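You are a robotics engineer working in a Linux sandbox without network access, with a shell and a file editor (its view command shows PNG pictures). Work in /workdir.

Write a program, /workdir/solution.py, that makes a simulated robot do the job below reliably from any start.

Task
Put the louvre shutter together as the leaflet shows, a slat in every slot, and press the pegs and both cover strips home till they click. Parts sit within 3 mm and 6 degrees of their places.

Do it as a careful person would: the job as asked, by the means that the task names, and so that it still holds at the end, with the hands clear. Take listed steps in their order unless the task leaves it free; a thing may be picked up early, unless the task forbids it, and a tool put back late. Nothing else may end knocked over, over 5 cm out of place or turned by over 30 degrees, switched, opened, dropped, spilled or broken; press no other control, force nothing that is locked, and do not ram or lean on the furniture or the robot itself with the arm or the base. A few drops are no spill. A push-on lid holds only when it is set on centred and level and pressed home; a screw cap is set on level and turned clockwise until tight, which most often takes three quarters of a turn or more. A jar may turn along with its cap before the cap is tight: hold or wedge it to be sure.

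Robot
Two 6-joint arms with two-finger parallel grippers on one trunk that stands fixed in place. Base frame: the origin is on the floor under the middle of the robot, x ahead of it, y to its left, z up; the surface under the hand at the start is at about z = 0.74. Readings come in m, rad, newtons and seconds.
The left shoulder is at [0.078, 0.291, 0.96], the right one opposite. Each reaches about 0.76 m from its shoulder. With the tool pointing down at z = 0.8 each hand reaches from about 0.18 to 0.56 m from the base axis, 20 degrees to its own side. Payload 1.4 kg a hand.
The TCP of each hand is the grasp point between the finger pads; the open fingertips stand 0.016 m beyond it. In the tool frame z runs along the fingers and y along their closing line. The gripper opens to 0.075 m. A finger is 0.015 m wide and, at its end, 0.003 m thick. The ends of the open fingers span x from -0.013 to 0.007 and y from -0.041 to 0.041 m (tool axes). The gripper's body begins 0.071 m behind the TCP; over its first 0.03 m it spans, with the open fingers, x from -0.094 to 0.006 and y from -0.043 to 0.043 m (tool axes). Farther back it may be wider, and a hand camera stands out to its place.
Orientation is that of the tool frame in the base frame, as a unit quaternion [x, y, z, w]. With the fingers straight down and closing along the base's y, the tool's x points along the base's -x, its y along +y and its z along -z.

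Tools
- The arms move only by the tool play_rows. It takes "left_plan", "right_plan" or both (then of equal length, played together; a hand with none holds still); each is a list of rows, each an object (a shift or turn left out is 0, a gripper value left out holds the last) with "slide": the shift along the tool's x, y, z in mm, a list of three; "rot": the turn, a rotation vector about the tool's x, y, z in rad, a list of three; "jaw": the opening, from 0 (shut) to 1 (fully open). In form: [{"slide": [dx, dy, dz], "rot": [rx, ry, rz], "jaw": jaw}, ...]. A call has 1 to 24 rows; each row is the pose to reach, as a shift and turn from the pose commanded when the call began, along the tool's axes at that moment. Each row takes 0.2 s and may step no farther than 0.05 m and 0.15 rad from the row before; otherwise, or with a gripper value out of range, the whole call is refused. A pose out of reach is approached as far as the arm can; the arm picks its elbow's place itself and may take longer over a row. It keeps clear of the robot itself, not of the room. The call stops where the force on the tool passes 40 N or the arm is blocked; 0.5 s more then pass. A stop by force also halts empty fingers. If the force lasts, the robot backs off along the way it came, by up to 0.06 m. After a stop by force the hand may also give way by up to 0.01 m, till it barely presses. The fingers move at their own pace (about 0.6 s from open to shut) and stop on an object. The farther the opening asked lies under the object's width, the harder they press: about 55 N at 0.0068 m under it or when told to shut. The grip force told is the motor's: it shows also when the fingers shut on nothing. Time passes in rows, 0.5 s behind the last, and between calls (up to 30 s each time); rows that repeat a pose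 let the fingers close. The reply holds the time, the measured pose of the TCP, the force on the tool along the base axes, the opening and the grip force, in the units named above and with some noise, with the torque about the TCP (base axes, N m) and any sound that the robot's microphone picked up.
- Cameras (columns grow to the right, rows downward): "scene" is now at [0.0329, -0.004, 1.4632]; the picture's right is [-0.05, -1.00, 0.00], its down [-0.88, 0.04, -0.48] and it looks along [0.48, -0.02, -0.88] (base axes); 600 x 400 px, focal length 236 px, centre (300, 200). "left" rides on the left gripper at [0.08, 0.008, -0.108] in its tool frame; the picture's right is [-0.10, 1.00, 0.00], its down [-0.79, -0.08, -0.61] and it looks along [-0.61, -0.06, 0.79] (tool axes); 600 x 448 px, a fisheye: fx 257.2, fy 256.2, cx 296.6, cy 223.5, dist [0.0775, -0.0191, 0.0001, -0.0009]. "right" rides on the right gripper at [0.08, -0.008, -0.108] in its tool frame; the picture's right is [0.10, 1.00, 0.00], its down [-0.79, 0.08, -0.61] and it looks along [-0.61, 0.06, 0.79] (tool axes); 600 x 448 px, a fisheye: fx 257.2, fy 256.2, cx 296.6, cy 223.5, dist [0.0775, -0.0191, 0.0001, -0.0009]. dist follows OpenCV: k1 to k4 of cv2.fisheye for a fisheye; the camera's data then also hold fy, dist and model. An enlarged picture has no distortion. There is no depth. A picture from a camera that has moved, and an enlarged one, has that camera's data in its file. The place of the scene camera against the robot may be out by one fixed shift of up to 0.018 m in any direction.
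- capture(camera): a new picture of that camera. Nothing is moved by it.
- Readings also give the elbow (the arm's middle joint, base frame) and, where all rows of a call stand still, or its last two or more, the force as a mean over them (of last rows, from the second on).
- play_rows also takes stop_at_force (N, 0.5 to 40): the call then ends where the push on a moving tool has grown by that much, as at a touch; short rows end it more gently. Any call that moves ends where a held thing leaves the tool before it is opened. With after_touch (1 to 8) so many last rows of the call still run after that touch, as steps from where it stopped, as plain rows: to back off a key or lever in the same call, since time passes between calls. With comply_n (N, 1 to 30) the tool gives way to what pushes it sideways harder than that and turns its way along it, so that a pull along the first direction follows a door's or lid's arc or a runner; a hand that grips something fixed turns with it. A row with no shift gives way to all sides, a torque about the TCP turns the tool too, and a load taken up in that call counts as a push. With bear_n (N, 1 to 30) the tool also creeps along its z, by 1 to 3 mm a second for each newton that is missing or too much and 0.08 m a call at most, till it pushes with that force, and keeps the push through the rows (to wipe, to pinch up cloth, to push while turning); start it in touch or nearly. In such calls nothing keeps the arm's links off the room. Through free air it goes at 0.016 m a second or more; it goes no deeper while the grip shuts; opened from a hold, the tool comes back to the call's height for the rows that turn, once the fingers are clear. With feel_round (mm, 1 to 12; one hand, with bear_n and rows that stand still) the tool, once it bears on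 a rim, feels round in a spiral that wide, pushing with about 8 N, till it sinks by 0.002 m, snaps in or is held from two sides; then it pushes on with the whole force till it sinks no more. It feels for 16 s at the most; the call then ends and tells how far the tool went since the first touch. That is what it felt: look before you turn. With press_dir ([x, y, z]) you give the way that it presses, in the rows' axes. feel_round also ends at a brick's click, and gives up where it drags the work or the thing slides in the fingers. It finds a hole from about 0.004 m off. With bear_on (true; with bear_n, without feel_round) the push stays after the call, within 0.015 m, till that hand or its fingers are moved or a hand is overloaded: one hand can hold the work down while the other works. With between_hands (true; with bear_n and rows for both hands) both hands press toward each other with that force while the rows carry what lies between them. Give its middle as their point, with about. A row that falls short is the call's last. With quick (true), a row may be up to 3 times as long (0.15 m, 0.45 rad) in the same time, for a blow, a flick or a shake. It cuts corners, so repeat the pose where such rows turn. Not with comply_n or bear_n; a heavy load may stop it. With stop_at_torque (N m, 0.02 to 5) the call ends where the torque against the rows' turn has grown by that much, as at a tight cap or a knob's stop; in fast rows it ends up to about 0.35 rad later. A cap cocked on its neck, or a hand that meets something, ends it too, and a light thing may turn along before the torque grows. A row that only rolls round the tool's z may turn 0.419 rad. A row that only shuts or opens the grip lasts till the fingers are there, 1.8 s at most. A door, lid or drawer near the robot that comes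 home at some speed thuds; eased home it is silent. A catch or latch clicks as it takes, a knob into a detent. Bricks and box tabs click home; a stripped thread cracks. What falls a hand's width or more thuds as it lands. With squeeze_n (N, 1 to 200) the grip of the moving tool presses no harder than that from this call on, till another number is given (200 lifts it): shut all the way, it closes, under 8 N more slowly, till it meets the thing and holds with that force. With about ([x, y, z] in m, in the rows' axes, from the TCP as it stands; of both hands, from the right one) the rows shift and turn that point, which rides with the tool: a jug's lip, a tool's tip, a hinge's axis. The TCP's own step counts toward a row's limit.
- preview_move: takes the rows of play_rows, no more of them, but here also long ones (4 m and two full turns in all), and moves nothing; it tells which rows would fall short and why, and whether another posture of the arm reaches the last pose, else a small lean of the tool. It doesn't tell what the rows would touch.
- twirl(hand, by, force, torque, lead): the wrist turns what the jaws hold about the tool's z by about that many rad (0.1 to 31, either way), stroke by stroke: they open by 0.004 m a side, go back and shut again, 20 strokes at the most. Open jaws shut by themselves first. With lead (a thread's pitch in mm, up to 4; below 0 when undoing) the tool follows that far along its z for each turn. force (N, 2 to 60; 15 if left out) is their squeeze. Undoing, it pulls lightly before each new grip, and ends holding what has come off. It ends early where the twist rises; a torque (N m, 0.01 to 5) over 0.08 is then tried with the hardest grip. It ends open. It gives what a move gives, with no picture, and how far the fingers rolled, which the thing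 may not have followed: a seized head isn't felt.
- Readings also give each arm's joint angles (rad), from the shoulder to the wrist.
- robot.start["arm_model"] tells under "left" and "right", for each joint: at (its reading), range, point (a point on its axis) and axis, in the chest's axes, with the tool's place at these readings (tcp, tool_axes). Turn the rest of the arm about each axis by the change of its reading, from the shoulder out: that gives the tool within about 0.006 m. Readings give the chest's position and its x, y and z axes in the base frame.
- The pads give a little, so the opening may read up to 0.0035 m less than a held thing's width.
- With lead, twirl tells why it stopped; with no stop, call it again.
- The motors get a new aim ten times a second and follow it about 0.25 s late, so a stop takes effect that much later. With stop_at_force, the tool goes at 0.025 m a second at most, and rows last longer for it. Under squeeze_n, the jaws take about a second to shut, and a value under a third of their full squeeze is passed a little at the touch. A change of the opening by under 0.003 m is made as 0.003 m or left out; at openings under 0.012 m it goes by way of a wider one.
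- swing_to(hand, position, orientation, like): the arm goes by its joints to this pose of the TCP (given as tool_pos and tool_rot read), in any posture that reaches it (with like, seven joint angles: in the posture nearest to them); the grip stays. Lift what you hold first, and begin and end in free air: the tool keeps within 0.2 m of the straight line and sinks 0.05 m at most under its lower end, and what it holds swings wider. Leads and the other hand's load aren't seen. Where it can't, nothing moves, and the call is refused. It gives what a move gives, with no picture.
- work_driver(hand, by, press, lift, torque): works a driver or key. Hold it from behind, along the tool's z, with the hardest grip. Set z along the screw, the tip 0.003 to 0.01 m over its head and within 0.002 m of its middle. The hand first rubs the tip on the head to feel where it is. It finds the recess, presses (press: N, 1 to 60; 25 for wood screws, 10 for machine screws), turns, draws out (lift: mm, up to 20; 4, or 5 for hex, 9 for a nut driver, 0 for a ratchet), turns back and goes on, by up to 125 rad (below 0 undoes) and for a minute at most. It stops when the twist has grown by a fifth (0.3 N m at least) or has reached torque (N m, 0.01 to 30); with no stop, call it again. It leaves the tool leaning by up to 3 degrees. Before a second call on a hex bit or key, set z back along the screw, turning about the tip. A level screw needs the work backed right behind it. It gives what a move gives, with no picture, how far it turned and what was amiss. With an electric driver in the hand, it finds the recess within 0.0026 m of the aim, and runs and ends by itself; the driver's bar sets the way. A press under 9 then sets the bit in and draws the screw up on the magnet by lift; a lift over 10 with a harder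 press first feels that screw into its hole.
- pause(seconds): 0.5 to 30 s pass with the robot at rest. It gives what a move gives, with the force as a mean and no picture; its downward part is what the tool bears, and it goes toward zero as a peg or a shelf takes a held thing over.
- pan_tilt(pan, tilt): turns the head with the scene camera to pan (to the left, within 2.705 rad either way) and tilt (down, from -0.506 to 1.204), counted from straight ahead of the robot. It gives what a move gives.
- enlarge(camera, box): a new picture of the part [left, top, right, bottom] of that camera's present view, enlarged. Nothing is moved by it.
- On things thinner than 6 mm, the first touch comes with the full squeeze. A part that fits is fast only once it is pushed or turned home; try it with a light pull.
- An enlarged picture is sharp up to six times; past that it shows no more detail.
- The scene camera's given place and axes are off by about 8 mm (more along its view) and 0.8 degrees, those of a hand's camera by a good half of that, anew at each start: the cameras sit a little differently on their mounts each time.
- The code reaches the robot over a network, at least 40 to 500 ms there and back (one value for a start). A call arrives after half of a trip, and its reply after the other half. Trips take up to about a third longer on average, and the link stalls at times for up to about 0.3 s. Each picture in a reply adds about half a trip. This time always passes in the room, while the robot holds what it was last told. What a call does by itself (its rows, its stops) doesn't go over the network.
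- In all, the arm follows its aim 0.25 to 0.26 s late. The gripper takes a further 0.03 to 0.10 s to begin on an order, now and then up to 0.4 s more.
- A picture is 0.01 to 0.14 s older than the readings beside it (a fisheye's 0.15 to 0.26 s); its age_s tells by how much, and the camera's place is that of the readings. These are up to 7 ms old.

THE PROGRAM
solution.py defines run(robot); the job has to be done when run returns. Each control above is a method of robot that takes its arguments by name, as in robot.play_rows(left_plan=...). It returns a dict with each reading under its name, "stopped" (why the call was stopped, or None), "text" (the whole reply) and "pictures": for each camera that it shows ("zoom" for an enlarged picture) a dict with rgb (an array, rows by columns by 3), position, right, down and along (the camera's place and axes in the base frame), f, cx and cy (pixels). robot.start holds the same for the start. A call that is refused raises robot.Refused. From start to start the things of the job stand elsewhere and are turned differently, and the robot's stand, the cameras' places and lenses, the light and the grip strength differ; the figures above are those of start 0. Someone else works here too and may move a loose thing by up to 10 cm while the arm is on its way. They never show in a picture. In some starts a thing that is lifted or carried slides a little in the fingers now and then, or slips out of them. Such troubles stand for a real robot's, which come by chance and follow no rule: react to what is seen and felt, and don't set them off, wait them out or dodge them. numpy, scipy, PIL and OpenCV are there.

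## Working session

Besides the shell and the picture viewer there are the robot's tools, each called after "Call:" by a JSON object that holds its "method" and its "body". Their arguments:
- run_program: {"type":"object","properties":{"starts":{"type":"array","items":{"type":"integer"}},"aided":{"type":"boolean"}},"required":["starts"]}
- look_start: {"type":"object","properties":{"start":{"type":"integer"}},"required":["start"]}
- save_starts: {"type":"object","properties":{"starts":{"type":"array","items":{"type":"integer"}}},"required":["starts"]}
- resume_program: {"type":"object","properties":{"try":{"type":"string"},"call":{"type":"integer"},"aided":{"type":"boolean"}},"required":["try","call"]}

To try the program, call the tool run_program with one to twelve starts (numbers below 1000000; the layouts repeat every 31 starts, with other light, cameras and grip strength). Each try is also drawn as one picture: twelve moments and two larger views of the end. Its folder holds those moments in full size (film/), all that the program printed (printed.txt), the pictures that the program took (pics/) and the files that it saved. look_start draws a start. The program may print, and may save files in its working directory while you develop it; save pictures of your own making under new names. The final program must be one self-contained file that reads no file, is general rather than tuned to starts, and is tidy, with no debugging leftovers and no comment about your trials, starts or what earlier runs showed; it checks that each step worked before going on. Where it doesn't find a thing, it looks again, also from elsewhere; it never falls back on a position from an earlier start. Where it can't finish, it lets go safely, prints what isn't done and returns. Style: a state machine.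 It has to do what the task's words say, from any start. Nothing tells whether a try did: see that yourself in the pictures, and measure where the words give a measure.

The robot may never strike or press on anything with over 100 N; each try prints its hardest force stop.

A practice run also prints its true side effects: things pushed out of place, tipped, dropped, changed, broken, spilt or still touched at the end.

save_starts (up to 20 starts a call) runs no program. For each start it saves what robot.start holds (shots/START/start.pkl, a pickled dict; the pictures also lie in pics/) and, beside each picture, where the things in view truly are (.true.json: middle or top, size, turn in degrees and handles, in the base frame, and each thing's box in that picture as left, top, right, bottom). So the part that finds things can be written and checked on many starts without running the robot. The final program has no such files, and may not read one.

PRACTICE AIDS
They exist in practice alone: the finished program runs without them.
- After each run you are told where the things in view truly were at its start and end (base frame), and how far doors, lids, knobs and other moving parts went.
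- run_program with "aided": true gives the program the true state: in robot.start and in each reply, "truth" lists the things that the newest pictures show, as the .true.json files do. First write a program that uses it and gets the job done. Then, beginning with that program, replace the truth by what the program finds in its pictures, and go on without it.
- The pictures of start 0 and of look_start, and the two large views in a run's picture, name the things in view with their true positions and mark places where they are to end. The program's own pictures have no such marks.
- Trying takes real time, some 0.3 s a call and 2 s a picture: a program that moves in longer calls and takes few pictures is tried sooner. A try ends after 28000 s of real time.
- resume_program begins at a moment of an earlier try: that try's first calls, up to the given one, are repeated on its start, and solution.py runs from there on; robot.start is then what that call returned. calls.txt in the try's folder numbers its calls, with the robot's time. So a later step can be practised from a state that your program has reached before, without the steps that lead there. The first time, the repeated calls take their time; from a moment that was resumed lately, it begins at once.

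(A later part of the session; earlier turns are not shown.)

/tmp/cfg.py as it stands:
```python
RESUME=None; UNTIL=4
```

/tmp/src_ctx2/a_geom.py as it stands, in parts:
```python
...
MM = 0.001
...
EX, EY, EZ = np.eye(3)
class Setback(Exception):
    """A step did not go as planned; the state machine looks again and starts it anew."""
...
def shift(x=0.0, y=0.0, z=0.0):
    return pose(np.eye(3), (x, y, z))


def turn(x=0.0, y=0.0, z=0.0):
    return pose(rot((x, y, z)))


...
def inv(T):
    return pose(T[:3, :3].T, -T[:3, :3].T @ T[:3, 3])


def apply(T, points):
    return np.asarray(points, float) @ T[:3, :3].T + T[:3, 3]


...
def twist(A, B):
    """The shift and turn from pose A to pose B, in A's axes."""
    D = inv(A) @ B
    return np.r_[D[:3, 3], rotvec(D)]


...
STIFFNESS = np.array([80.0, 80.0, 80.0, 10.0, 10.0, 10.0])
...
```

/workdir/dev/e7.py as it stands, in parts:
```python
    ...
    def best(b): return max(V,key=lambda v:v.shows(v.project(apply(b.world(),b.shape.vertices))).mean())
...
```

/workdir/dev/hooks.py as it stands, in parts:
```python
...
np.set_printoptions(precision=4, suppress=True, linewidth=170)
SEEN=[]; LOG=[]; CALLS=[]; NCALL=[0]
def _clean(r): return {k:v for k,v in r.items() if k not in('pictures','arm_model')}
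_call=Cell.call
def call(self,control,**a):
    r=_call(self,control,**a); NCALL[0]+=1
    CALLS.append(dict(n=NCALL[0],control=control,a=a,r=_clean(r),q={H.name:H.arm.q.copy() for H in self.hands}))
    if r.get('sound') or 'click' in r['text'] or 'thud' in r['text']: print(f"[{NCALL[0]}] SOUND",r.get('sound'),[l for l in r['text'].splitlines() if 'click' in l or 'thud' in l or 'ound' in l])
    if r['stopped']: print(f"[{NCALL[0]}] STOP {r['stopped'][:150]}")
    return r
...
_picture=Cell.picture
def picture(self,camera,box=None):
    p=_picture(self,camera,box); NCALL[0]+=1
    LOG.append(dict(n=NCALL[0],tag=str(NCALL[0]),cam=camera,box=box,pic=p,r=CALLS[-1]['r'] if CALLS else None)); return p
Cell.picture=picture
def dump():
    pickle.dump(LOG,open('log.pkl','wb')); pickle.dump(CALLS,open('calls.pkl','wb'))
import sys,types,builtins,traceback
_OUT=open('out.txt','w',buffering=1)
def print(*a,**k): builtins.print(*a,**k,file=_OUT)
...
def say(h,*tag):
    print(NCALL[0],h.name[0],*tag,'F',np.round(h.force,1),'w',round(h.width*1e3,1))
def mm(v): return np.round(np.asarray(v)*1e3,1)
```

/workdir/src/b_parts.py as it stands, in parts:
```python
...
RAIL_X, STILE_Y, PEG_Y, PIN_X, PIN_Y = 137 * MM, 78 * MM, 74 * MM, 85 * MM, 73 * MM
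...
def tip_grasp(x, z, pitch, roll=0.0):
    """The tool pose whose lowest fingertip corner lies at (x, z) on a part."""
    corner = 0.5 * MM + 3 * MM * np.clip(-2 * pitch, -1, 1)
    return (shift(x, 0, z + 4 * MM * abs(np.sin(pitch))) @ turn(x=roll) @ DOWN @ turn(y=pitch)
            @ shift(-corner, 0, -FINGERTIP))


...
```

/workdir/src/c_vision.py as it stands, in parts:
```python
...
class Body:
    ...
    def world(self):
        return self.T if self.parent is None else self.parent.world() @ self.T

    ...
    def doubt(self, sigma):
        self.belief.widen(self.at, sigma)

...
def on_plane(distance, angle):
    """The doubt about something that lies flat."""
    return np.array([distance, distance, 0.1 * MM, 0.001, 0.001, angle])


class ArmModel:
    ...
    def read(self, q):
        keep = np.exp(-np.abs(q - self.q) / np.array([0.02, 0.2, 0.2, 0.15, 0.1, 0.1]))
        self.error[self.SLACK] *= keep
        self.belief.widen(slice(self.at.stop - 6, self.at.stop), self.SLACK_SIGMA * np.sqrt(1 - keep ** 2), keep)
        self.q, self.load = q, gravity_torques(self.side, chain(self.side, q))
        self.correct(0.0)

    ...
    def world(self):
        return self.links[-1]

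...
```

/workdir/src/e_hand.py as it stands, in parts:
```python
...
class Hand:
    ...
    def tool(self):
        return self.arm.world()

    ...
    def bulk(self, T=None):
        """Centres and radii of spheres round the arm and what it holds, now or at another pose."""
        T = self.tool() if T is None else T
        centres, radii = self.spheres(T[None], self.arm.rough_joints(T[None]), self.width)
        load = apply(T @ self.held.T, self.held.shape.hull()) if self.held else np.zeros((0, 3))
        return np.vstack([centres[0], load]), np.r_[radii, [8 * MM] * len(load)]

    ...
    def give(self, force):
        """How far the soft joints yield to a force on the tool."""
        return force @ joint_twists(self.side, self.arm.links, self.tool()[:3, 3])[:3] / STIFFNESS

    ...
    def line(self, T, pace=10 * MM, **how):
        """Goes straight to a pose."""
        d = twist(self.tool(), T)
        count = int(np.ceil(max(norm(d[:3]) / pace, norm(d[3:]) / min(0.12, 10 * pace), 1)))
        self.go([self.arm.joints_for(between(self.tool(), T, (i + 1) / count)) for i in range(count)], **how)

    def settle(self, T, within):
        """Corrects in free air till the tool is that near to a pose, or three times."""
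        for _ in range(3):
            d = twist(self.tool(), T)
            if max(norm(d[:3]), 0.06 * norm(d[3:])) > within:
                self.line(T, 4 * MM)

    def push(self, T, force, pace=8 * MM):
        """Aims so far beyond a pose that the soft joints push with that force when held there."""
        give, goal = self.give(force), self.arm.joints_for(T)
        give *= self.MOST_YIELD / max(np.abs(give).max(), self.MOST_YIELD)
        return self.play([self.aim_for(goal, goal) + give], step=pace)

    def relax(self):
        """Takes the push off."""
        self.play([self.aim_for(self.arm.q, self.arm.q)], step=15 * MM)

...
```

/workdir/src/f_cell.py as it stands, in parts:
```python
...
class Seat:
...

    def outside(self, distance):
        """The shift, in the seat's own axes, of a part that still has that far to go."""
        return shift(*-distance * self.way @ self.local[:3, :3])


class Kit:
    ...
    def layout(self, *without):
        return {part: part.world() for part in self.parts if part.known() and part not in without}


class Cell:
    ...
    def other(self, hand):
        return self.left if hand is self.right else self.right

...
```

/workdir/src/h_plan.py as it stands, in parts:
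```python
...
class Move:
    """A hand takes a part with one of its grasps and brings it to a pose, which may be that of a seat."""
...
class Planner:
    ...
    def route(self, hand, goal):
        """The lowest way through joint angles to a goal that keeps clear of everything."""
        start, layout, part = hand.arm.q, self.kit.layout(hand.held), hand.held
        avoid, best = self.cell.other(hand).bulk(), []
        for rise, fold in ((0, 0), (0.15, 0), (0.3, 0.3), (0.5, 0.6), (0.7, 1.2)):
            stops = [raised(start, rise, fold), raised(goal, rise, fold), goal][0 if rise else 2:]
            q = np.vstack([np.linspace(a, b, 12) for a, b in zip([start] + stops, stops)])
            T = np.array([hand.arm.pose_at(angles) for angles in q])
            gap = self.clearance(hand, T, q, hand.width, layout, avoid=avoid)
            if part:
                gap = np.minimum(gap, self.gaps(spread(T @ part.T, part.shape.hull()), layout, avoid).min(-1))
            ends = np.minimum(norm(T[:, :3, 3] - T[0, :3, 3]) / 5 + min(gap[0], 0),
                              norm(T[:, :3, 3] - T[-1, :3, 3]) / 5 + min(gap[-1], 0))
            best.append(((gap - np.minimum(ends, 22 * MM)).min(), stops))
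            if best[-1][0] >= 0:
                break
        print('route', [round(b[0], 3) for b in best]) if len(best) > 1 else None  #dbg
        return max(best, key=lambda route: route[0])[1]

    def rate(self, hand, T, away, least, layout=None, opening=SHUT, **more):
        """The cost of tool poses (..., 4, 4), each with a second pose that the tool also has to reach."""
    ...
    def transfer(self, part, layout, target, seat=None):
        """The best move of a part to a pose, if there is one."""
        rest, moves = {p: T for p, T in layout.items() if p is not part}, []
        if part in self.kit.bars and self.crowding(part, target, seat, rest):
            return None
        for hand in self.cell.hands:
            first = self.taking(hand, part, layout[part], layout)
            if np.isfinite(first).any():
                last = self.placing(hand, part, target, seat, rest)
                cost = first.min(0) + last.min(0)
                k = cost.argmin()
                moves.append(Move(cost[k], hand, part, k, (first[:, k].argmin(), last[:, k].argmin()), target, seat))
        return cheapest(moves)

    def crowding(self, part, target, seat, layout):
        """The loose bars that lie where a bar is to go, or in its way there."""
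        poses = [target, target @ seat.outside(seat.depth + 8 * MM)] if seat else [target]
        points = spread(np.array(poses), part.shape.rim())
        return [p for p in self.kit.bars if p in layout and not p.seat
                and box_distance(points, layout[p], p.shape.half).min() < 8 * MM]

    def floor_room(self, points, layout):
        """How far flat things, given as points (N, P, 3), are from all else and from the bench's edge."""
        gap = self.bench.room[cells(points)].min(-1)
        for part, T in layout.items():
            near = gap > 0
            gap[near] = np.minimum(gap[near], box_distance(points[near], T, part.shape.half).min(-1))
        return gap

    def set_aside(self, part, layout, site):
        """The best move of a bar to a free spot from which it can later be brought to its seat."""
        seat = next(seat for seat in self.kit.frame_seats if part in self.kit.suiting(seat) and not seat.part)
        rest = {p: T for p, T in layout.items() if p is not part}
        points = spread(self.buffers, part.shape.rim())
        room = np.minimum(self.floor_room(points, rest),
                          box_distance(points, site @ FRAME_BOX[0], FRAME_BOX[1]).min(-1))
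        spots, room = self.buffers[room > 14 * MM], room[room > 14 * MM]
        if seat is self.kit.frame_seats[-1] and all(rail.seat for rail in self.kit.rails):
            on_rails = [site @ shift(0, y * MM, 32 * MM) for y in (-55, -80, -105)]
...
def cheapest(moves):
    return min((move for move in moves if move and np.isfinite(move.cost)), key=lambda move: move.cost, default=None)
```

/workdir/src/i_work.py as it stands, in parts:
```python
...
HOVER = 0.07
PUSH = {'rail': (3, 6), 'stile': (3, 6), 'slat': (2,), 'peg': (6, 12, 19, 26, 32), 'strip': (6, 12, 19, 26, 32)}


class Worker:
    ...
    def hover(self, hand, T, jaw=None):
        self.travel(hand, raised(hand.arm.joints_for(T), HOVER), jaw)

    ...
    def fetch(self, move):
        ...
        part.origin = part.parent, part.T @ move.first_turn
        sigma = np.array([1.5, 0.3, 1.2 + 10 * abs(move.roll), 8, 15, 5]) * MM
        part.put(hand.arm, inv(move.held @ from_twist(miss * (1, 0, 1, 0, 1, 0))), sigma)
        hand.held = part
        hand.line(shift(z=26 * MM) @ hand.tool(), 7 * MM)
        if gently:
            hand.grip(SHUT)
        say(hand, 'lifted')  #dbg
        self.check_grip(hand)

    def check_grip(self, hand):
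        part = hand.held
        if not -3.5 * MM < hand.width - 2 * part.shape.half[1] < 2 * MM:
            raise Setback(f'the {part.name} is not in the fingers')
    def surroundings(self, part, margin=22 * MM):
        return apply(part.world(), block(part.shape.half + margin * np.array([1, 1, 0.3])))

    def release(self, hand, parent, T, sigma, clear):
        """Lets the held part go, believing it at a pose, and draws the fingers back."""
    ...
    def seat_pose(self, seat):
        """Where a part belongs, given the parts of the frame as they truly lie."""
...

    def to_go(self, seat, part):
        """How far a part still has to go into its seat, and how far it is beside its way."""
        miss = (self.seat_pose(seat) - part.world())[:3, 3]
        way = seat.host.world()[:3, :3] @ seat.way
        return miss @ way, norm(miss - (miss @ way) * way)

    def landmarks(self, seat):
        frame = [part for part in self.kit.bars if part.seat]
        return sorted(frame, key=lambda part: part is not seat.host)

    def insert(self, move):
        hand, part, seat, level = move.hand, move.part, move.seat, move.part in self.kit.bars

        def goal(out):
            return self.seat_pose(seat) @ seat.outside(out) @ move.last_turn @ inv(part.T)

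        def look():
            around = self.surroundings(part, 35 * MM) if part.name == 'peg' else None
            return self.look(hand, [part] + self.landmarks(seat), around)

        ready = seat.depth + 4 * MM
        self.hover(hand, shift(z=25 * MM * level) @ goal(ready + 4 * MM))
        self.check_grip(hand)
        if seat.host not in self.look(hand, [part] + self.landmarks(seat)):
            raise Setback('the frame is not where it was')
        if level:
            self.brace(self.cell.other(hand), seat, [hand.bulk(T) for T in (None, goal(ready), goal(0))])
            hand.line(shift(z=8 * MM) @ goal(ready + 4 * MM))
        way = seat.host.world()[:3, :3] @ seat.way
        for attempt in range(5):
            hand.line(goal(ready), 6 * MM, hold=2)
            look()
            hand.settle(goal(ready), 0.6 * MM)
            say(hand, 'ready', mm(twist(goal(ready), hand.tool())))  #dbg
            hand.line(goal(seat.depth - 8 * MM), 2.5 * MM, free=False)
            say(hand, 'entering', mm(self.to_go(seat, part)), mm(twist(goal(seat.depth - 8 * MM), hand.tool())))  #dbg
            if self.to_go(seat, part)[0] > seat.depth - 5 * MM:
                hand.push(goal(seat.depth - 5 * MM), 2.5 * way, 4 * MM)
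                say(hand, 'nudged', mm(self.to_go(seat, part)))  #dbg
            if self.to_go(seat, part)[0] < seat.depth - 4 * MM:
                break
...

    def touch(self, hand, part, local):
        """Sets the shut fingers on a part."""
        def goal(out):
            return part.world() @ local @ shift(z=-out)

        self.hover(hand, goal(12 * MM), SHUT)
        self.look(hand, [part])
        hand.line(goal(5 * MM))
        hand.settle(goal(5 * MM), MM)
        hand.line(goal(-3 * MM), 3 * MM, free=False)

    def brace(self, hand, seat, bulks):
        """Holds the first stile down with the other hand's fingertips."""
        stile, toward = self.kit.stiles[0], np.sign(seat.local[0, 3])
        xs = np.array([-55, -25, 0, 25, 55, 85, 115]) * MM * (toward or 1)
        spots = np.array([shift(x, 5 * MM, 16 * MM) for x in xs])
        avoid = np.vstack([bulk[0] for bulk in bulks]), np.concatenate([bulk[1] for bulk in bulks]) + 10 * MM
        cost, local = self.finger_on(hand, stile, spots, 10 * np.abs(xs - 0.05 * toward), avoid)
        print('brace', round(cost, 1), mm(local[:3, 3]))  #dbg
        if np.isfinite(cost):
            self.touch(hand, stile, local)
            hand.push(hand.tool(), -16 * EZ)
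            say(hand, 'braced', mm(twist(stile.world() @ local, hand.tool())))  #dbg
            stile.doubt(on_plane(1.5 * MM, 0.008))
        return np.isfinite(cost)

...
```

```bash
cd /workdir && python3 - <<'E'
p='/workdir/src/i_work.py'; s=open(p).read()
a=s.index('    def to_go'); b=s.index('    def touch(')
s=s[:a]+'''    def to_go(self, seat, part):
        """How far the hindmost end of a part still has to go into its seat."""
        ends = apply(part.world(), [(s * SPAN.get(part.name, 0), 0, 0) for s in (-1, 1)])
        return ((self.seat_pose(seat)[:3, 3] - ends) @ seat.direction()).max()

    def landmarks(self, seat):
        frame = [part for part in self.kit.bars if part.seat]
        return sorted(frame, key=lambda part: part is not seat.host)

    def drive(self, move, goal, until, most):
        """Slides the held part on, pushing as hard as it needs up to a limit; tells whether it got there."""
        hand, way, force = move.hand, move.seat.direction(), 0.0
        stiffness = 1 / (hand.give(way) ** 2 @ STIFFNESS)
        for _ in range(12):
            before = self.to_go(move.seat, move.part)
            if before < until + MM:
                return True
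            aim = max(before - 9 * MM, until - MM)
            hand.push(goal(aim), force * way, 3 * MM)
            after = self.to_go(move.seat, move.part)
            say(hand, 'drive', round(force, 1), mm(after), mm(twist(goal(after), hand.tool())))  #dbg
            if force >= most and before - after < MM:
                break
            force = np.clip(force + max(stiffness * (after - aim), 0.8 * (before - after < MM)), 0, most)
        return self.to_go(move.seat, move.part) < until + MM

    def insert(self, move):
        hand, part, seat, level = move.hand, move.part, move.seat, move.part in self.kit.bars
        first, ready = self.kit.stiles[0], seat.depth + 4 * MM

        def goal(out):
            return self.seat_pose(seat) @ seat.outside(out) @ move.last_turn @ inv(part.T)

        def look():
            around = self.surroundings(part, 35 * MM) if part.name == 'peg' else None
            return self.look(hand, [part] + self.landmarks(seat), around)

        self.hover(hand, shift(z=25 * MM * level) @ goal(ready + 4 * MM))
        self.check_grip(hand)
        part.doubt(SLIP)
        if seat.host not in self.look(hand, [part] + self.landmarks(seat)):
            raise Setback('the frame is not where it was')
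        braced = level and self.brace(move, [hand.bulk(T) for T in (None, goal(ready), goal(0))])
        if level:
            hand.line(shift(z=8 * MM) @ goal(ready + 4 * MM))
        for attempt in range(5):
            hand.line(goal(ready), 6 * MM, hold=2)
            look()
            hand.settle(goal(ready), 0.6 * MM)
            say(hand, 'ready', mm(twist(goal(ready), hand.tool())))  #dbg
            entered = self.drive(move, goal, seat.depth - 7 * MM, ENTRY_FORCE[part.name])
            if not entered or (level and not braced):
                first.doubt(on_plane(MM, 0.005) * (1 if braced else 4))
                look()
            if self.to_go(seat, part) < seat.depth - 4.5 * MM:
                break
            hand.line(goal(ready), 6 * MM, free=False)
        else:
            raise Setback(f'the {part.name} does not enter its seat')
        stop = 20 * MM if seat is self.kit.seats[16] else 0.0
        clicks = self.cell.clicks
        self.drive(move, goal, stop, 6 if braced else ENTRY_FORCE[part.name])
        if level:
            first.doubt(on_plane(MM, 0.005) * (1 if braced else 4))
            look()
            hand.push(goal(0), (3.5 if braced else 0.5) * seat.direction())
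            say(hand, 'squared', mm(twist(goal(0), hand.tool())))  #dbg
        for force in PRESS if part.name in ('peg', 'strip') else ():
            if self.cell.clicks == clicks:
                hand.push(goal(max(self.to_go(seat, part) - 3 * MM, 0)), force * seat.direction())
                say(hand, 'pressed', force, mm(self.to_go(seat, part)), mm(twist(goal(0), hand.tool())))  #dbg
        seat.part, part.seat = part, seat
        T = self.seat_pose(seat) @ seat.outside(max(self.to_go(seat, part), 0)) @ move.last_turn
        sigma = np.abs(seat.outside(3 * MM)[:3, 3]) + 0.6 * MM
        self.release(hand, seat.host, T, np.r_[sigma, 0.005, 0.005, 0.012], (31 if level else 18) * MM)
        first.doubt(on_plane(2 * MM, 0.01))
        self.look(hand, self.landmarks(seat) + [part] * (not level))
        print('   seated', part.name, mm(twist(seat.host.world() @ seat.local @ move.last_turn, part.world())))  #dbg
        if braced:
            self.lift_finger(self.cell.other(hand))

'''+s[b:]
a=s.index('    def brace(')
s=s[:a]+'''    def brace(self, move, bulks):
        """Holds the first stile down with the other hand's fingertips, if there is room for it."""
        hand, stile = self.cell.other(move.hand), self.kit.stiles[0]
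        cost, local = self.planner.bracing(hand, move.seat, self.kit.layout(move.part), bulks)
        print('brace', round(cost, 1), mm(local[:3, 3]))  #dbg
        if np.isfinite(cost):
            self.touch(hand, stile, local)
            hand.push(hand.tool(), -16 * EZ)
            say(hand, 'braced', mm(twist(stile.world() @ local, hand.tool())))  #dbg
            stile.doubt(on_plane(1.5 * MM, 0.008))
        return np.isfinite(cost)

    def lift_finger(self, hand):
        hand.relax()
        hand.line(hand.tool() @ shift(z=-20 * MM), free=False)
'''
s=s.replace('''PUSH = {'rail': (3, 6), 'stile': (3, 6), 'slat': (2,), 'peg': (6, 12, 19, 26, 32), 'strip': (6, 12, 19, 26, 32)}
''','''SPAN = {'stile': RAIL_X, 'slat': 60 * MM, 'strip': PIN_X}
ENTRY_FORCE = {'rail': 2.5, 'stile': 3.5, 'slat': 2.5, 'peg': 5, 'strip': 5}
PRESS = (10, 17, 24, 32)
SLIP = np.array([3, 0, 1.5, 0, 25, 0]) * MM
''')
s=s.replace('''        self.check_grip(hand)

    def check_grip''','''        self.check_grip(hand)
        if part.name == 'strip':
            self.look(hand, [part])

    def check_grip''')
open(p,'w').write(s)

p='/workdir/src/f_cell.py'; s=open(p).read()
s=s.replace('''    def outside(self''','''    def direction(self):
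        return self.host.world()[:3, :3] @ self.way

    def outside(self''')
open(p,'w').write(s)

p='/workdir/src/h_plan.py'; s=open(p).read()
s=s.replace('''                moves.append(Move(cost[k], hand, part, k, (first[:, k].argmin(), last[:, k].argmin()), target, seat))
        return cheapest(moves)
''','''                moves.append(Move(cost[k], hand, part, k, (first[:, k].argmin(), last[:, k].argmin()), target, seat))
        for move in moves if seat in self.kit.frame_seats[1:] else ():
            if np.isfinite(move.cost):
                bulks = [move.hand.bulk(target @ seat.outside(out) @ move.last_turn @ move.held)
                         for out in (0, seat.depth)]
                move.cost += min(self.bracing(self.cell.other(move.hand), seat, rest, bulks)[0], 2.5) - 1
        return cheapest(moves)

    def fingering(self, hand, T, spots, costs, layout, avoid=None):
        """The cost and the pose of shut fingers on the best of some spots (N, 4, 4) of a part at pose T."""
        leans = np.array([0, -0.25, -0.5, 0.2])
        local = spots[:, None, None] @ [[turn(z=yaw) @ tip_grasp(0, 0, pitch) for pitch in leans]
                                        for yaw in np.arange(16) * np.pi / 8]
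        cost = self.rate(hand, T @ local, shift(z=30 * MM) @ T @ local, 0.13, layout,
                         touched=[part for part in layout if part.seat], avoid=avoid)
        cost += costs[:, None, None] + 3 * leans ** 2
        return cost.min(), local.reshape(-1, 4, 4)[cost.argmin()]

    def bracing(self, hand, seat, layout, bulks):
        """Where a hand can hold the first stile down while the other, with those bulks, fills a seat."""
        xs = np.array([-115, -85, -55, -25, 0, 25, 55, 85, 115]) * MM
        toward = np.sign(seat.local[0, 3])
        xs = xs[xs * toward > -60 * MM]
        avoid = np.vstack([bulk[0] for bulk in bulks]), np.concatenate([bulk[1] for bulk in bulks]) + 10 * MM
        return self.fingering(hand, layout[seat.host], np.array([shift(x, 5 * MM, 16 * MM) for x in xs]),
                              6 * np.abs(xs - 0.05 * toward), layout, avoid)
''')
s=s.replace("[round(b[0], 3) for b in best]","np.round([b[0] for b in best], 3)").replace("if len(best) > 1 else None  #dbg","if best[-1][0] < 0 else None  #dbg")
open(p,'w').write(s)

p='/workdir/dev/hooks.py'; s=open(p).read()
s=s.replace("    r=_call(self,control,**a); NCALL[0]+=1","    t0=time.time(); r=_call(self,control,**a); NCALL[0]+=1; WALL[0]+=time.time()-t0")
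s=s.replace("    p=_picture(self,camera,box); NCALL[0]+=1","    t0=time.time(); p=_picture(self,camera,box); NCALL[0]+=1; WALL[1]+=time.time()-t0")
s=s.replace("SEEN=[];","WALL=[0,0]; SEEN=[];")
s=s.replace("def dump():\n","def dump():\n    print('wall calls/pics',np.round(WALL),'cpu',round(time.process_time()))\n")
open(p,'w').write(s)
E
echo "RESUME=None; UNTIL=19" > /tmp/cfg.py; ./mk.sh /tmp/cfg.py dev/j0.py; OMP_NUM_THREADS=1 python3 dev/t13.py 6 | tail -1
```

```text
Rst:1.4 Lra:2.7 Rra:1.3 Rst:1.8 Rpe:0.8 Rpe:1.0 Rpe:0.8 Rpe:0.9 Lsl:1.1 Lsl:1.1 Lsl:1.1 Lsl:1.1 Lsl:1.1 Lsl:1.1 Lsl:1.1 Lsl:1.1 Lsl:1.2 Lst:1.9 Lst:2.2 28s
```

Call:
{"method": "run_program", "body": {"starts": [6,8,19], "aided": true}}

```text
start 6: the program ran to its end; ended at 372 s after 198 calls; force stops 0; side effects: lv stile back is still touched; lv stile front is still touched; picture: runs/026_start6/film.png
truly, at the start (base frame, m): slotted stile middle [0.527, -0.131, 0.756], turned -86.0 degrees; slotted stile middle [0.467, -0.409, 0.756], turned -11.0 degrees; tenoned rail middle [0.426, -0.183, 0.756], turned -19.0 degrees; tenoned rail middle [0.435, -0.322, 0.756], turned -89.0 degrees; louvre slat middle [0.255, 0.192, 0.768], turned 2.0 degrees; louvre slat middle [0.288, 0.194, 0.768], turned 2.0 degrees; louvre slat middle [0.321, 0.195, 0.768], turned 2.0 degrees; louvre slat middle [0.354, 0.196, 0.768], turned 2.0 degrees; louvre slat middle [0.387, 0.198, 0.768], turned 2.0 degrees; louvre slat middle [0.42, 0.199, 0.768], turned 2.0 degrees; louvre slat middle [0.453, 0.201, 0.768], turned 2.0 degrees; louvre slat middle [0.486, 0.202, 0.768], turned 2.0 degrees; louvre slat middle [0.519, 0.203, 0.768], turned 2.0 degrees; walnut peg middle [0.248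, -0.192, 0.765], turned 96.0 degrees; walnut peg middle [0.251, -0.224, 0.765], turned 96.0 degrees; walnut peg middle [0.255, -0.256, 0.765], turned 96.0 degrees
truly, at the end (base frame, m): slotted stile middle [0.291, -0.113, 0.756], turned 110.0 degrees; slotted stile middle [0.47, -0.045, 0.774], turned 111.0 degrees; tenoned rail middle [0.36, 0.058, 0.756], turned 114.0 degrees; tenoned rail middle [0.412, -0.214, 0.756], turned -69.0 degrees; louvre slat middle [0.255, 0.192, 0.768], turned 2.0 degrees; louvre slat middle [0.288, 0.194, 0.768], turned 2.0 degrees; louvre slat middle [0.321, 0.195, 0.768], turned 2.0 degrees; louvre slat middle [0.354, 0.196, 0.768], turned 2.0 degrees; louvre slat middle [0.42, 0.199, 0.768], turned 2.0 degrees; louvre slat middle [0.453, 0.201, 0.768], turned 2.0 degrees; louvre slat middle [0.486, 0.202, 0.768], turned 2.0 degrees; louvre slat middle [0.519, 0.203, 0.768], turned 2.0 degrees; walnut peg middle [0.248, -0.192, 0.765], turned 96.0 degrees; walnut peg middle [0.251, -0.224, 0.765], turned 96.0 degrees; walnut peg middle [0.255, -0.256, 0.765], turned 96.0 degrees; walnut peg middle [0.258, -0.288, 0.765], turned 96.0 degrees

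start 8: the program ran to its end; ended at 239 s after 118 calls; force stops 0; side effects: lv stile back is still touched; lv rail is still touched; picture: runs/026_start8/film.png
truly, at the start (base frame, m): slotted stile middle [0.567, -0.046, 0.756], turned -98.0 degrees; slotted stile middle [0.47, -0.457, 0.756], turned -2.0 degrees; tenoned rail middle [0.405, -0.145, 0.756], turned -147.0 degrees; tenoned rail middle [0.564, -0.324, 0.756], turned 64.0 degrees; louvre slat middle [0.303, 0.205, 0.768], turned 0.0 degrees; louvre slat middle [0.336, 0.205, 0.768], turned 0.0 degrees; louvre slat middle [0.369, 0.205, 0.768], turned 0.0 degrees; louvre slat middle [0.402, 0.206, 0.768], turned 0.0 degrees; louvre slat middle [0.435, 0.206, 0.768], turned 0.0 degrees; louvre slat middle [0.468, 0.206, 0.768], turned 0.0 degrees; louvre slat middle [0.501, 0.206, 0.768], turned 0.0 degrees; louvre slat middle [0.534, 0.206, 0.768], turned 0.0 degrees; louvre slat middle [0.567, 0.207, 0.768], turned 0.0 degrees; walnut peg middle [0.268, -0.279, 0.765], turned 111.0 degrees; walnut peg middle [0.279, -0.309, 0.765], turned 111.0 degrees; walnut peg middle [0.291, -0.339, 0.765], turned 111.0 degrees
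truly, at the end (base frame, m): slotted stile middle [0.28, -0.063, 0.756], turned 90.0 degrees; slotted stile middle [0.47, -0.457, 0.756], turned -2.0 degrees; tenoned rail middle [0.381, 0.076, 0.756], turned -89.0 degrees; tenoned rail middle [0.564, -0.324, 0.756], turned 64.0 degrees; louvre slat middle [0.303, 0.205, 0.768], turned 0.0 degrees; louvre slat middle [0.336, 0.205, 0.768], turned 0.0 degrees; louvre slat middle [0.369, 0.205, 0.768], turned 0.0 degrees; louvre slat middle [0.402, 0.206, 0.768], turned 0.0 degrees; louvre slat middle [0.435, 0.206, 0.768], turned 0.0 degrees; louvre slat middle [0.468, 0.206, 0.768], turned 0.0 degrees; louvre slat middle [0.501, 0.206, 0.768], turned 0.0 degrees; louvre slat middle [0.534, 0.206, 0.768], turned 0.0 degrees; louvre slat middle [0.567, 0.207, 0.768], turned 0.0 degrees; walnut peg middle [0.268, -0.279, 0.765], turned 111.0 degrees; walnut peg middle [0.279, -0.309, 0.765], turned 111.0 degrees; walnut peg middle [0.291, -0.339, 0.765], turned 111.0 degrees

start 19: the program ran to its end; ended at 343 s after 190 calls; force stops 0; side effects: lv stile back is still touched; lv stile front is still touched; picture: runs/026_start19/film.png
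truly, at the start (base frame, m): slotted stile middle [0.344, -0.036, 0.756], turned -61.0 degrees; slotted stile middle [0.502, -0.377, 0.756], turned 12.0 degrees; tenoned rail middle [0.538, 0.024, 0.756], turned 38.0 degrees; tenoned rail middle [0.452, -0.257, 0.756], turned -64.0 degrees; louvre slat middle [0.317, 0.2, 0.768], turned 4.0 degrees; louvre slat middle [0.35, 0.202, 0.768], turned 4.0 degrees; louvre slat middle [0.383, 0.205, 0.768], turned 4.0 degrees; louvre slat middle [0.416, 0.207, 0.768], turned 4.0 degrees; louvre slat middle [0.448, 0.21, 0.768], turned 4.0 degrees; louvre slat middle [0.481, 0.212, 0.768], turned 4.0 degrees; louvre slat middle [0.514, 0.215, 0.768], turned 4.0 degrees; louvre slat middle [0.547, 0.217, 0.768], turned 4.0 degrees; louvre slat middle [0.58, 0.22, 0.768], turned 4.0 degrees; walnut peg middle [0.267, -0.264, 0.765], turned 108.0 degrees; walnut peg middle [0.277, -0.294, 0.765], turned 108.0 degrees; walnut peg middle [0.287, -0.325, 0.765], turned 108.0 degrees
truly, at the end (base frame, m): slotted stile middle [0.261, -0.053, 0.756], turned 89.0 degrees; slotted stile middle [0.451, -0.051, 0.774], turned 90.0 degrees; tenoned rail middle [0.395, 0.076, 0.756], turned 107.0 degrees; tenoned rail middle [0.337, -0.191, 0.756], turned -91.0 degrees; louvre slat middle [0.317, 0.2, 0.768], turned 4.0 degrees; louvre slat middle [0.35, 0.202, 0.768], turned 4.0 degrees; louvre slat middle [0.383, 0.205, 0.768], turned 4.0 degrees; louvre slat middle [0.416, 0.207, 0.768], turned 4.0 degrees; louvre slat middle [0.448, 0.21, 0.768], turned 4.0 degrees; louvre slat middle [0.481, 0.212, 0.768], turned 4.0 degrees; louvre slat middle [0.514, 0.215, 0.768], turned 4.0 degrees; louvre slat middle [0.547, 0.217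, 0.768], turned 4.0 degrees; louvre slat middle [0.58, 0.22, 0.768], turned 4.0 degrees; walnut peg middle [0.267, -0.264, 0.765], turned 108.0 degrees; walnut peg middle [0.277, -0.294, 0.765], turned 108.0 degrees; walnut peg middle [0.287, -0.325, 0.765], turned 108.0 degrees
```

```bash
cd /workdir; sed -n '/=== 3/,$p' runs/026_start8/out.txt | grep -v 'File\|\^\^' | cut -c1-150 | head -70; echo; sed -n '/=== 3/,$p' runs/026_start6/out.txt | grep -v 'File\|\^\^' | cut -c1-150 | head -50
```

```text
=== 38 rail left rail True 1.5 roll 0.0 held [-20.   0.   8.] pitch 0.48
42 look rail:0.89/176/6.0
44 look rail:0.87/175/0.5
48 l at grasp [ 1.3 -0.2  0.2  2.3  4.7  2.1] F [-0.6  0.6  0.1] w 47.9
49 l gripped [0.9 0.1 0.4 1.9 4.3 1.8] F [-0.3  0.3  1.2] w 35.3
50 l lifted F [-0.3  0.  -0.2] w 35.3
52 look rail:0.84/147/0.3 stile:0.91/165/9.9
brace 0.6 [-0.2  4.5 32. ]
54 look stile:0.90/445/2.3
60 r braced [ 0.2  0.7  0.8 -1.2 -5.8 -2.3] F [ 0.6  0.  15.7] w 0.0
63 look rail:0.90/124/0.1 stile:0.95/110/2.0
66 l ready [-1.5 -0.3  0.5  0.2 -5.9 -1.8] F [0.3 0.3 0.3] w 35.3
67 l drive 0.0 27.7 [-0.2  0.4 -0.5  2.6 -6.2 -4.6] F [ 1.3  0.  -0.4] w 35.3
68 l drive 0.8 25.1 [ -0.2   1.6  -0.5  -0.1  -4.5 -13.7] F [ 1.   0.4 -0.1] w 35.3
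69 l drive 1.8 24.0 [ -0.2   1.3  -0.3   2.4  -1.  -17.9] F [ 2.4 -0.4 -0.5] w 35.3
70 l drive 2.5 23.6 [ -0.1   1.1  -0.2   4.    0.4 -17.8] F [ 2.8 -0.7  0.3] w 35.3
71 look rail:0.95/96/0.0 stile:0.94/129/2.7
74 look rail:0.88/119/0.0 stile:0.92/126/2.5
76 l ready [ 0.4  0.2 -0.2 -0.8  2.  -0.4] F [0.4 0.5 0.7] w 35.3
77 l drive 0.0 26.4 [ -0.2   0.7  -0.5   1.7  -4.8 -11.5] F [ 1.4 -0.6 -0.5] w 35.3
78 l drive 0.9 25.0 [ -0.2   1.2  -0.5   4.3  -4.5 -12.4] F [ 1.3 -0.7 -1.1] w 35.3
79 l drive 2.0 23.8 [ -0.2   0.9  -0.4   6.9  -3.1 -17.5] F [ 3.7 -0.4  0.4] w 35.3
80 l drive 2.5 23.6 [ -0.2   0.6  -0.4   7.9  -2.6 -17. ] F [ 2.9 -1.3  0.6] w 35.3
81 look rail:0.92/96/0.0 stile:0.94/129/2.2
84 look rail:0.92/101/0.0 stile:0.93/130/0.9
87 l ready [  4.7   1.8  -2.7   4.9   1.4 -17.3] F [1.4 0.2 0.7] w 35.3
88 l drive 0.0 23.6 [ -0.3   1.7  -0.7   5.2  -5.5 -35.5] F [ 4.2 -2.  -0.9] w 35.3
89 l drive 0.9 23.2 [ -0.3   1.5  -0.7   9.   -6.8 -36.2] F [ 5.1 -0.5 -0.6] w 35.3
90 l drive 1.7 22.4 [ -0.2   1.1  -0.4  11.3  -3.9 -35.4] F [ 5.9 -0.3 -0.4] w 35.3
91 l drive 2.5 21.9 [ -0.1   1.1  -0.1  12.6  -1.2 -35.3] F [ 4.3 -0.3 -0.4] w 35.3
92 l drive 2.5 21.8 [ -0.1   1.   -0.1  12.8  -1.1 -35. ] F [ 5.7 -0.7 -0.4] w 35.3
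93 look rail:0.94/94/0.0 stile:0.92/132/2.8
96 look rail:0.90/100/0.0 stile:0.88/134/2.3
99 l ready [  5.8   1.9  -2.5   7.5   1.5 -26. ] F [ 1.1 -1.2  1.3] w 35.3
100 l drive 0.0 22.9 [ -0.    1.6  -0.1   7.4  -2.9 -34.9] F [ 3.  -1.1  0. ] w 35.3
101 l drive 0.8 22.1 [ -0.1   2.2  -0.2   9.4  -5.3 -39. ] F [ 2.3 -2.4  1.9] w 35.3
102 l drive 1.6 21.5 [ -0.    1.8  -0.   10.8  -3.8 -37.7] F [ 4.8 -2.2 -0.7] w 35.3
103 l drive 2.4 20.7 [  0.1   2.3   0.3  10.   -0.2 -39.2] F [ 5.1 -0.6 -1.3] w 35.3
104 l drive 2.5 20.4 [  0.1   2.2   0.3   9.4   1.2 -38.2] F [ 5.2 -1.7 -0.6] w 35.3
105 look rail:0.95/91/0.0 stile:0.91/134/3.4
108 look rail:0.90/100/0.0 stile:0.80/135/2.8
111 l ready [  5.3   2.1  -2.7   4.2   5.9 -29.8] F [ 0.2 -0.8  0.3] w 35.3
112 l drive 0.0 23.2 [ -0.4   2.2  -0.8   7.7  -5.9 -44.7] F [ 5.5 -3.2  2.8] w 35.3
113 l drive 0.8 22.5 [ -0.3   2.2  -0.6   7.   -3.9 -46.3] F [ 4.2 -1.5  0. ] w 35.3
114 l drive 1.6 21.6 [ -0.    2.4  -0.1   6.4  -1.9 -44.9] F [ 2.9 -2.   1.6] w 35.3
115 l drive 2.4 21.1 [ -0.    2.5  -0.    7.    0.6 -44.4] F [ 4.9 -1.5  0.9] w 35.3
116 l drive 2.5 20.9 [ -0.    2.4  -0.    7.7   0.5 -44.2] F [ 4.5 -2.   1. ] w 35.3
117 look rail:0.91/91/0.0 stile:0.93/137/2.5
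Traceback (most recent call last):
<run_path>.Setback: the rail does not enter its seat

wall calls/pics [413. 120.] cpu 73

=== 37 rail left rail True 2.6 roll 0.2 held [-20.    0.   11.8] pitch 0.48
40 look rail:0.91/164/5.3
42 look rail:0.93/159/0.5
45 l at grasp [ 0.8 -1.8  0.8  7.1 -0.2  4.2] F [-0.9  1.4  0.5] w 52.0
46 l gripped [ 0.3 -0.5  1.3  0.8  3.3  2.2] F [ 1.9 -1.8  2.1] w 35.6
47 l lifted F [-0.4  0.1 -0.6] w 35.6
50 look rail:0.79/135/1.5 stile:0.91/110/3.2
brace 0.6 [-0.2  4.5 32. ]
52 look stile:0.86/440/2.2
58 r braced [ 0.2 -0.8  1.6  6.3 -1.3  1.9] F [ 0.1 -0.4 16.4] w 0.0
61 look rail:0.91/121/0.3 stile:0.94/96/1.1
64 l ready [-0.3 -0.3 -0.1  2.8 -2.8  2.4] F [ 0.9 -0.6  0.2] w 35.2
65 l drive 0.0 23.9 [-0.2 -0.4 -0.4  1.2 -6.1  1. ] F [ 2.4 -0.9  1.4] w 35.2
66 l drive 0.6 19.4 [-0.2 -0.8 -0.5 -0.2 -9.1  2.1] F [ 1.  -0.6  0.2] w 35.2
67 l drive 0.0 19.5 [-0.2 -0.7 -0.4 -0.5 -9.1  2.1] F [1.5 0.3 0.2] w 35.2
68 l drive 2.0 19.4 [-0.2 -0.7 -0.4 -0.5 -9.   2.3] F [ 0.2 -0.5  0.7] w 35.2
69 l drive 4.0 19.4 [-0.2 -0.7 -0.4 -0.5 -9.   2.3] F [ 0.4 -0.5  0.8] w 35.2
70 l drive 6.0 19.3 [-0.2 -0.7 -0.4 -0.6 -8.9  2.6] F [1.4 0.7 0.2] w 35.2
71 look rail:0.96/86/0.1 stile:0.96/147/0.2
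72 l squared [-16.7  -1.    9.5   1.1  -7.5   3.2] F [ 0.3 -0.1  1. ] w 35.2
76 look stile:0.00/0/0.0 rail:0.88/126/27.1
   seated rail [38.3 -0.2  0.  -0.1  2.1 34.6]
=== 78 rail right rail True 1.3 roll 0.0 held [-20.   0.   8.] pitch 0.0
81 look rail:0.87/197/3.0
83 look rail:0.89/195/0.9
85 r at grasp [-1.8  0.5  0.1  0.6 -1.8  1.5] F [ 0.5 -0.7 -0.4] w 47.6
86 r gripped [-1.6  0.1  0.1  2.5 -3.2 -5.8] F [-0.4  0.1  1.5] w 35.2
87 r lifted F [ 0.1 -0.3 -0.7] w 35.2
89 look rail:0.83/153/0.8 stile:0.91/149/6.8 rail:0.85/173/4.3
brace 0.9 [ 0.2  4.5 32. ]
91 look stile:0.94/451/2.4
97 l braced [-3.6  0.7  2.2 -9.9 -8.1 -3.8] F [-0.6 -0.6 14.7] w 0.0
100 look rail:0.86/153/0.1 stile:0.87/92/0.1 rail:0.77/109/0.3
102 r ready [-0.4  0.2  0.1 -1.6 -0.8 -0.2] F [ 1.6  0.4 -0.8] w 35.2
103 r drive 0.0 24.5 [ 0.1 -0.  -0.3  1.6 -6.8  0.8] F [ 1.7 -0.2 -0.2] w 35.2
104 r drive 0.4 23.4 [  0.2  -0.4  -1.1   2.9 -21.9   0.3] F [ 2.4 -0.1  0.4] w 35.2
105 r drive 1.0 16.4 [-0.  -0.4 -0.2  2.6  1.8 -0.1] F [ 1.6  1.3 -1.2] w 35.2
106 r drive 0.0 11.1 [ 0.1 -0.6 -0.2  5.4 -8.7 -2.8] F [0.8 0.5 0.6] w 35.2
107 r drive 0.5 4.3 [ 0.  -0.5 -0.3  8.1 -5.3 -2.6] F [1.  0.3 0.2] w 35.2
108 r drive 0.7 2.2 [ 0.1 -0.2 -0.7  8.3 -9.1 -4.9] F [ 2.4  0.  -0.9] w 35.2
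109 r drive 1.1 -0.2 [ 0.  -0.5 -0.3  6.3 -3.  -2.6] F [-1.2 -0.3 -2. ] w 35.2
110 look rail:0.84/72/0.0 stile:0.92/128/1.4 rail:0.71/127/0.4
111 r squared [ 0.4  0.3  0.1  5.2  1.8 -4.1] F [ 5.   1.1 -0.7] w 35.2
115 look stile:0.80/178/0.6 rail:0.76/95/1.0 rail:0.94/112/1.5
   seated rail [-1.4  0.4 -0.2 -0.3 -0.7  2.2]
=== 117 stile right stile True 1.8 roll 0.0 held [-30.   0.   8.] pitch 0.0
120 look stile:0.93/302/1.8
122 look stile:0.94/255/1.0
124 r at grasp [-1.6 -0.1 -0.2  1.8 -5.3 -2. ] F [ 0.7 -0.2  0.1] w 48.2
125 r gripped [-1.2 -0.1 -0.1  1.9 -6.  -2. ] F [ 1.9 -1.5  1.4] w 35.6
```

```bash
cd /workdir && python3 - <<'E'
import pickle
for s,ns in ((6,(66,67,68,72,73,75)),(8,(66,68,70,72,73,84,85,87)),(19,range(38,190))):
    C={c['n']:c for c in pickle.load(open(f'/workdir/runs/026_start{s}/calls.pkl','rb'))}; last=None
    for n in ns:
        if n in C:
            t=[l for l in C[n]['r']['text'].splitlines() if not l.startswith(('left_','right_','time','chest','head','left joints','right joints','truth'))]
            if t and (s!=19 or t!=last): print(s,n,str(t)[:300])
            last=t
E
sed -n '/=== 3/,$p' runs/026_start19/out.txt | grep -v 'File\|\^\^' | cut -c1-120 | sed -n '7,26p'
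```

```text
6 67 ["left hand out of reach, approached as far as the arm can: row 2 (row 2: the arm would meet the robot's body; short by 0.005 m and 0.017 rad)"]
6 68 ["left hand out of reach, approached as far as the arm can: row 2 (row 2: the arm would meet the robot's body; short by 0.004 m and 0.017 rad)"]
6 72 ["left hand out of reach, approached as far as the arm can: row 2 (row 2: the arm would meet the robot's body; short by 0.003 m and 0.052 rad)"]
8 68 ['the left forearm leant on something, up to 6 N']
8 70 ['the left forearm leant on something, up to 5 N']
8 87 ['left hand out of reach, approached as far as the arm can: row 2 (row 2: the arm would meet the other arm; short by 0.003 m and 0.017 rad)']
19 63 ['left hand out of reach, approached as far as the arm can: row 2 (row 2: the arm would meet the other arm; short by 0.005 m and 0.017 rad)']
19 67 ['left hand out of reach, approached as far as the arm can: row 2 (row 2: the arm would meet the other arm; short by 0.004 m and 0.017 rad)']
48 look rail:0.77/144/1.1 stile:0.93/113/3.8
brace 0.7 [-0.4  4.6 32. ]
50 look stile:0.89/432/2.5
54 r braced [-0.8 -1.   1.2  4.6 -4.7 -0.5] F [-0.1  0.  15.1] w 0.0
57 look rail:0.89/121/0.1 stile:0.93/131/0.8
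58 l ready [ 0.5  0.1 -0.2 -1.4  2.5  2.3] F [-0.2  0.5 -0.4] w 35.4
59 l drive 0.0 24.2 [  0.1  -1.   -0.1   2.5 -12.    0. ] F [ 1.  -0.8 -0.4] w 35.4
60 l drive 0.6 20.8 [ 0.2 -0.5  0.2  1.  -9.6 -1.9] F [ 1.9 -0.8  0. ] w 35.4
61 l drive 1.0 17.9 [ 0.2 -0.4  0.3  3.4 -2.1  0.1] F [ 0.5  0.  -0.6] w 35.4
62 l drive 0.0 13.3 [ 0.1 -0.5  0.1  0.7 -2.6  0.5] F [-0.1 -0.1 -0.8] w 35.4
63 l drive 0.7 13.3 [ 0.1 -0.5  0.1  0.7 -2.6  0.5] F [ 1.1  0.1 -1. ] w 35.4
64 l drive 2.2 13.2 [ 0.1 -0.5  0.1  0.7 -2.4  0.7] F [ 0.8 -1.5 -0.8] w 35.4
65 l drive 3.6 13.2 [ 0.1 -0.5  0.1  0.7 -2.4  0.7] F [ 1.3 -1.   0. ] w 35.4
66 l drive 5.1 13.2 [ 0.1 -0.5  0.1  0.7 -2.4  0.7] F [ 1.3 -1.2 -0.9] w 35.4
67 l drive 6.0 13.1 [ 0.1 -0.5  0.1  0.7 -2.3  0.9] F [ 1.3 -0.8  0.5] w 35.4
68 look rail:0.92/80/0.0 stile:0.83/184/0.6
69 l squared [-15.    0.5   6.1  -8.3 -35.1 -11.8] F [ 0.8  1.2 -1.5] w 35.4
73 look stile:0.00/0/0.0 rail:0.06/91/5.6
   seated rail [16.4  0.   0.   0.   0.   0. ]
=== 75 rail right rail True 1.1 roll 0.0 held [-20.   0.   8.] pitch 0.0
```

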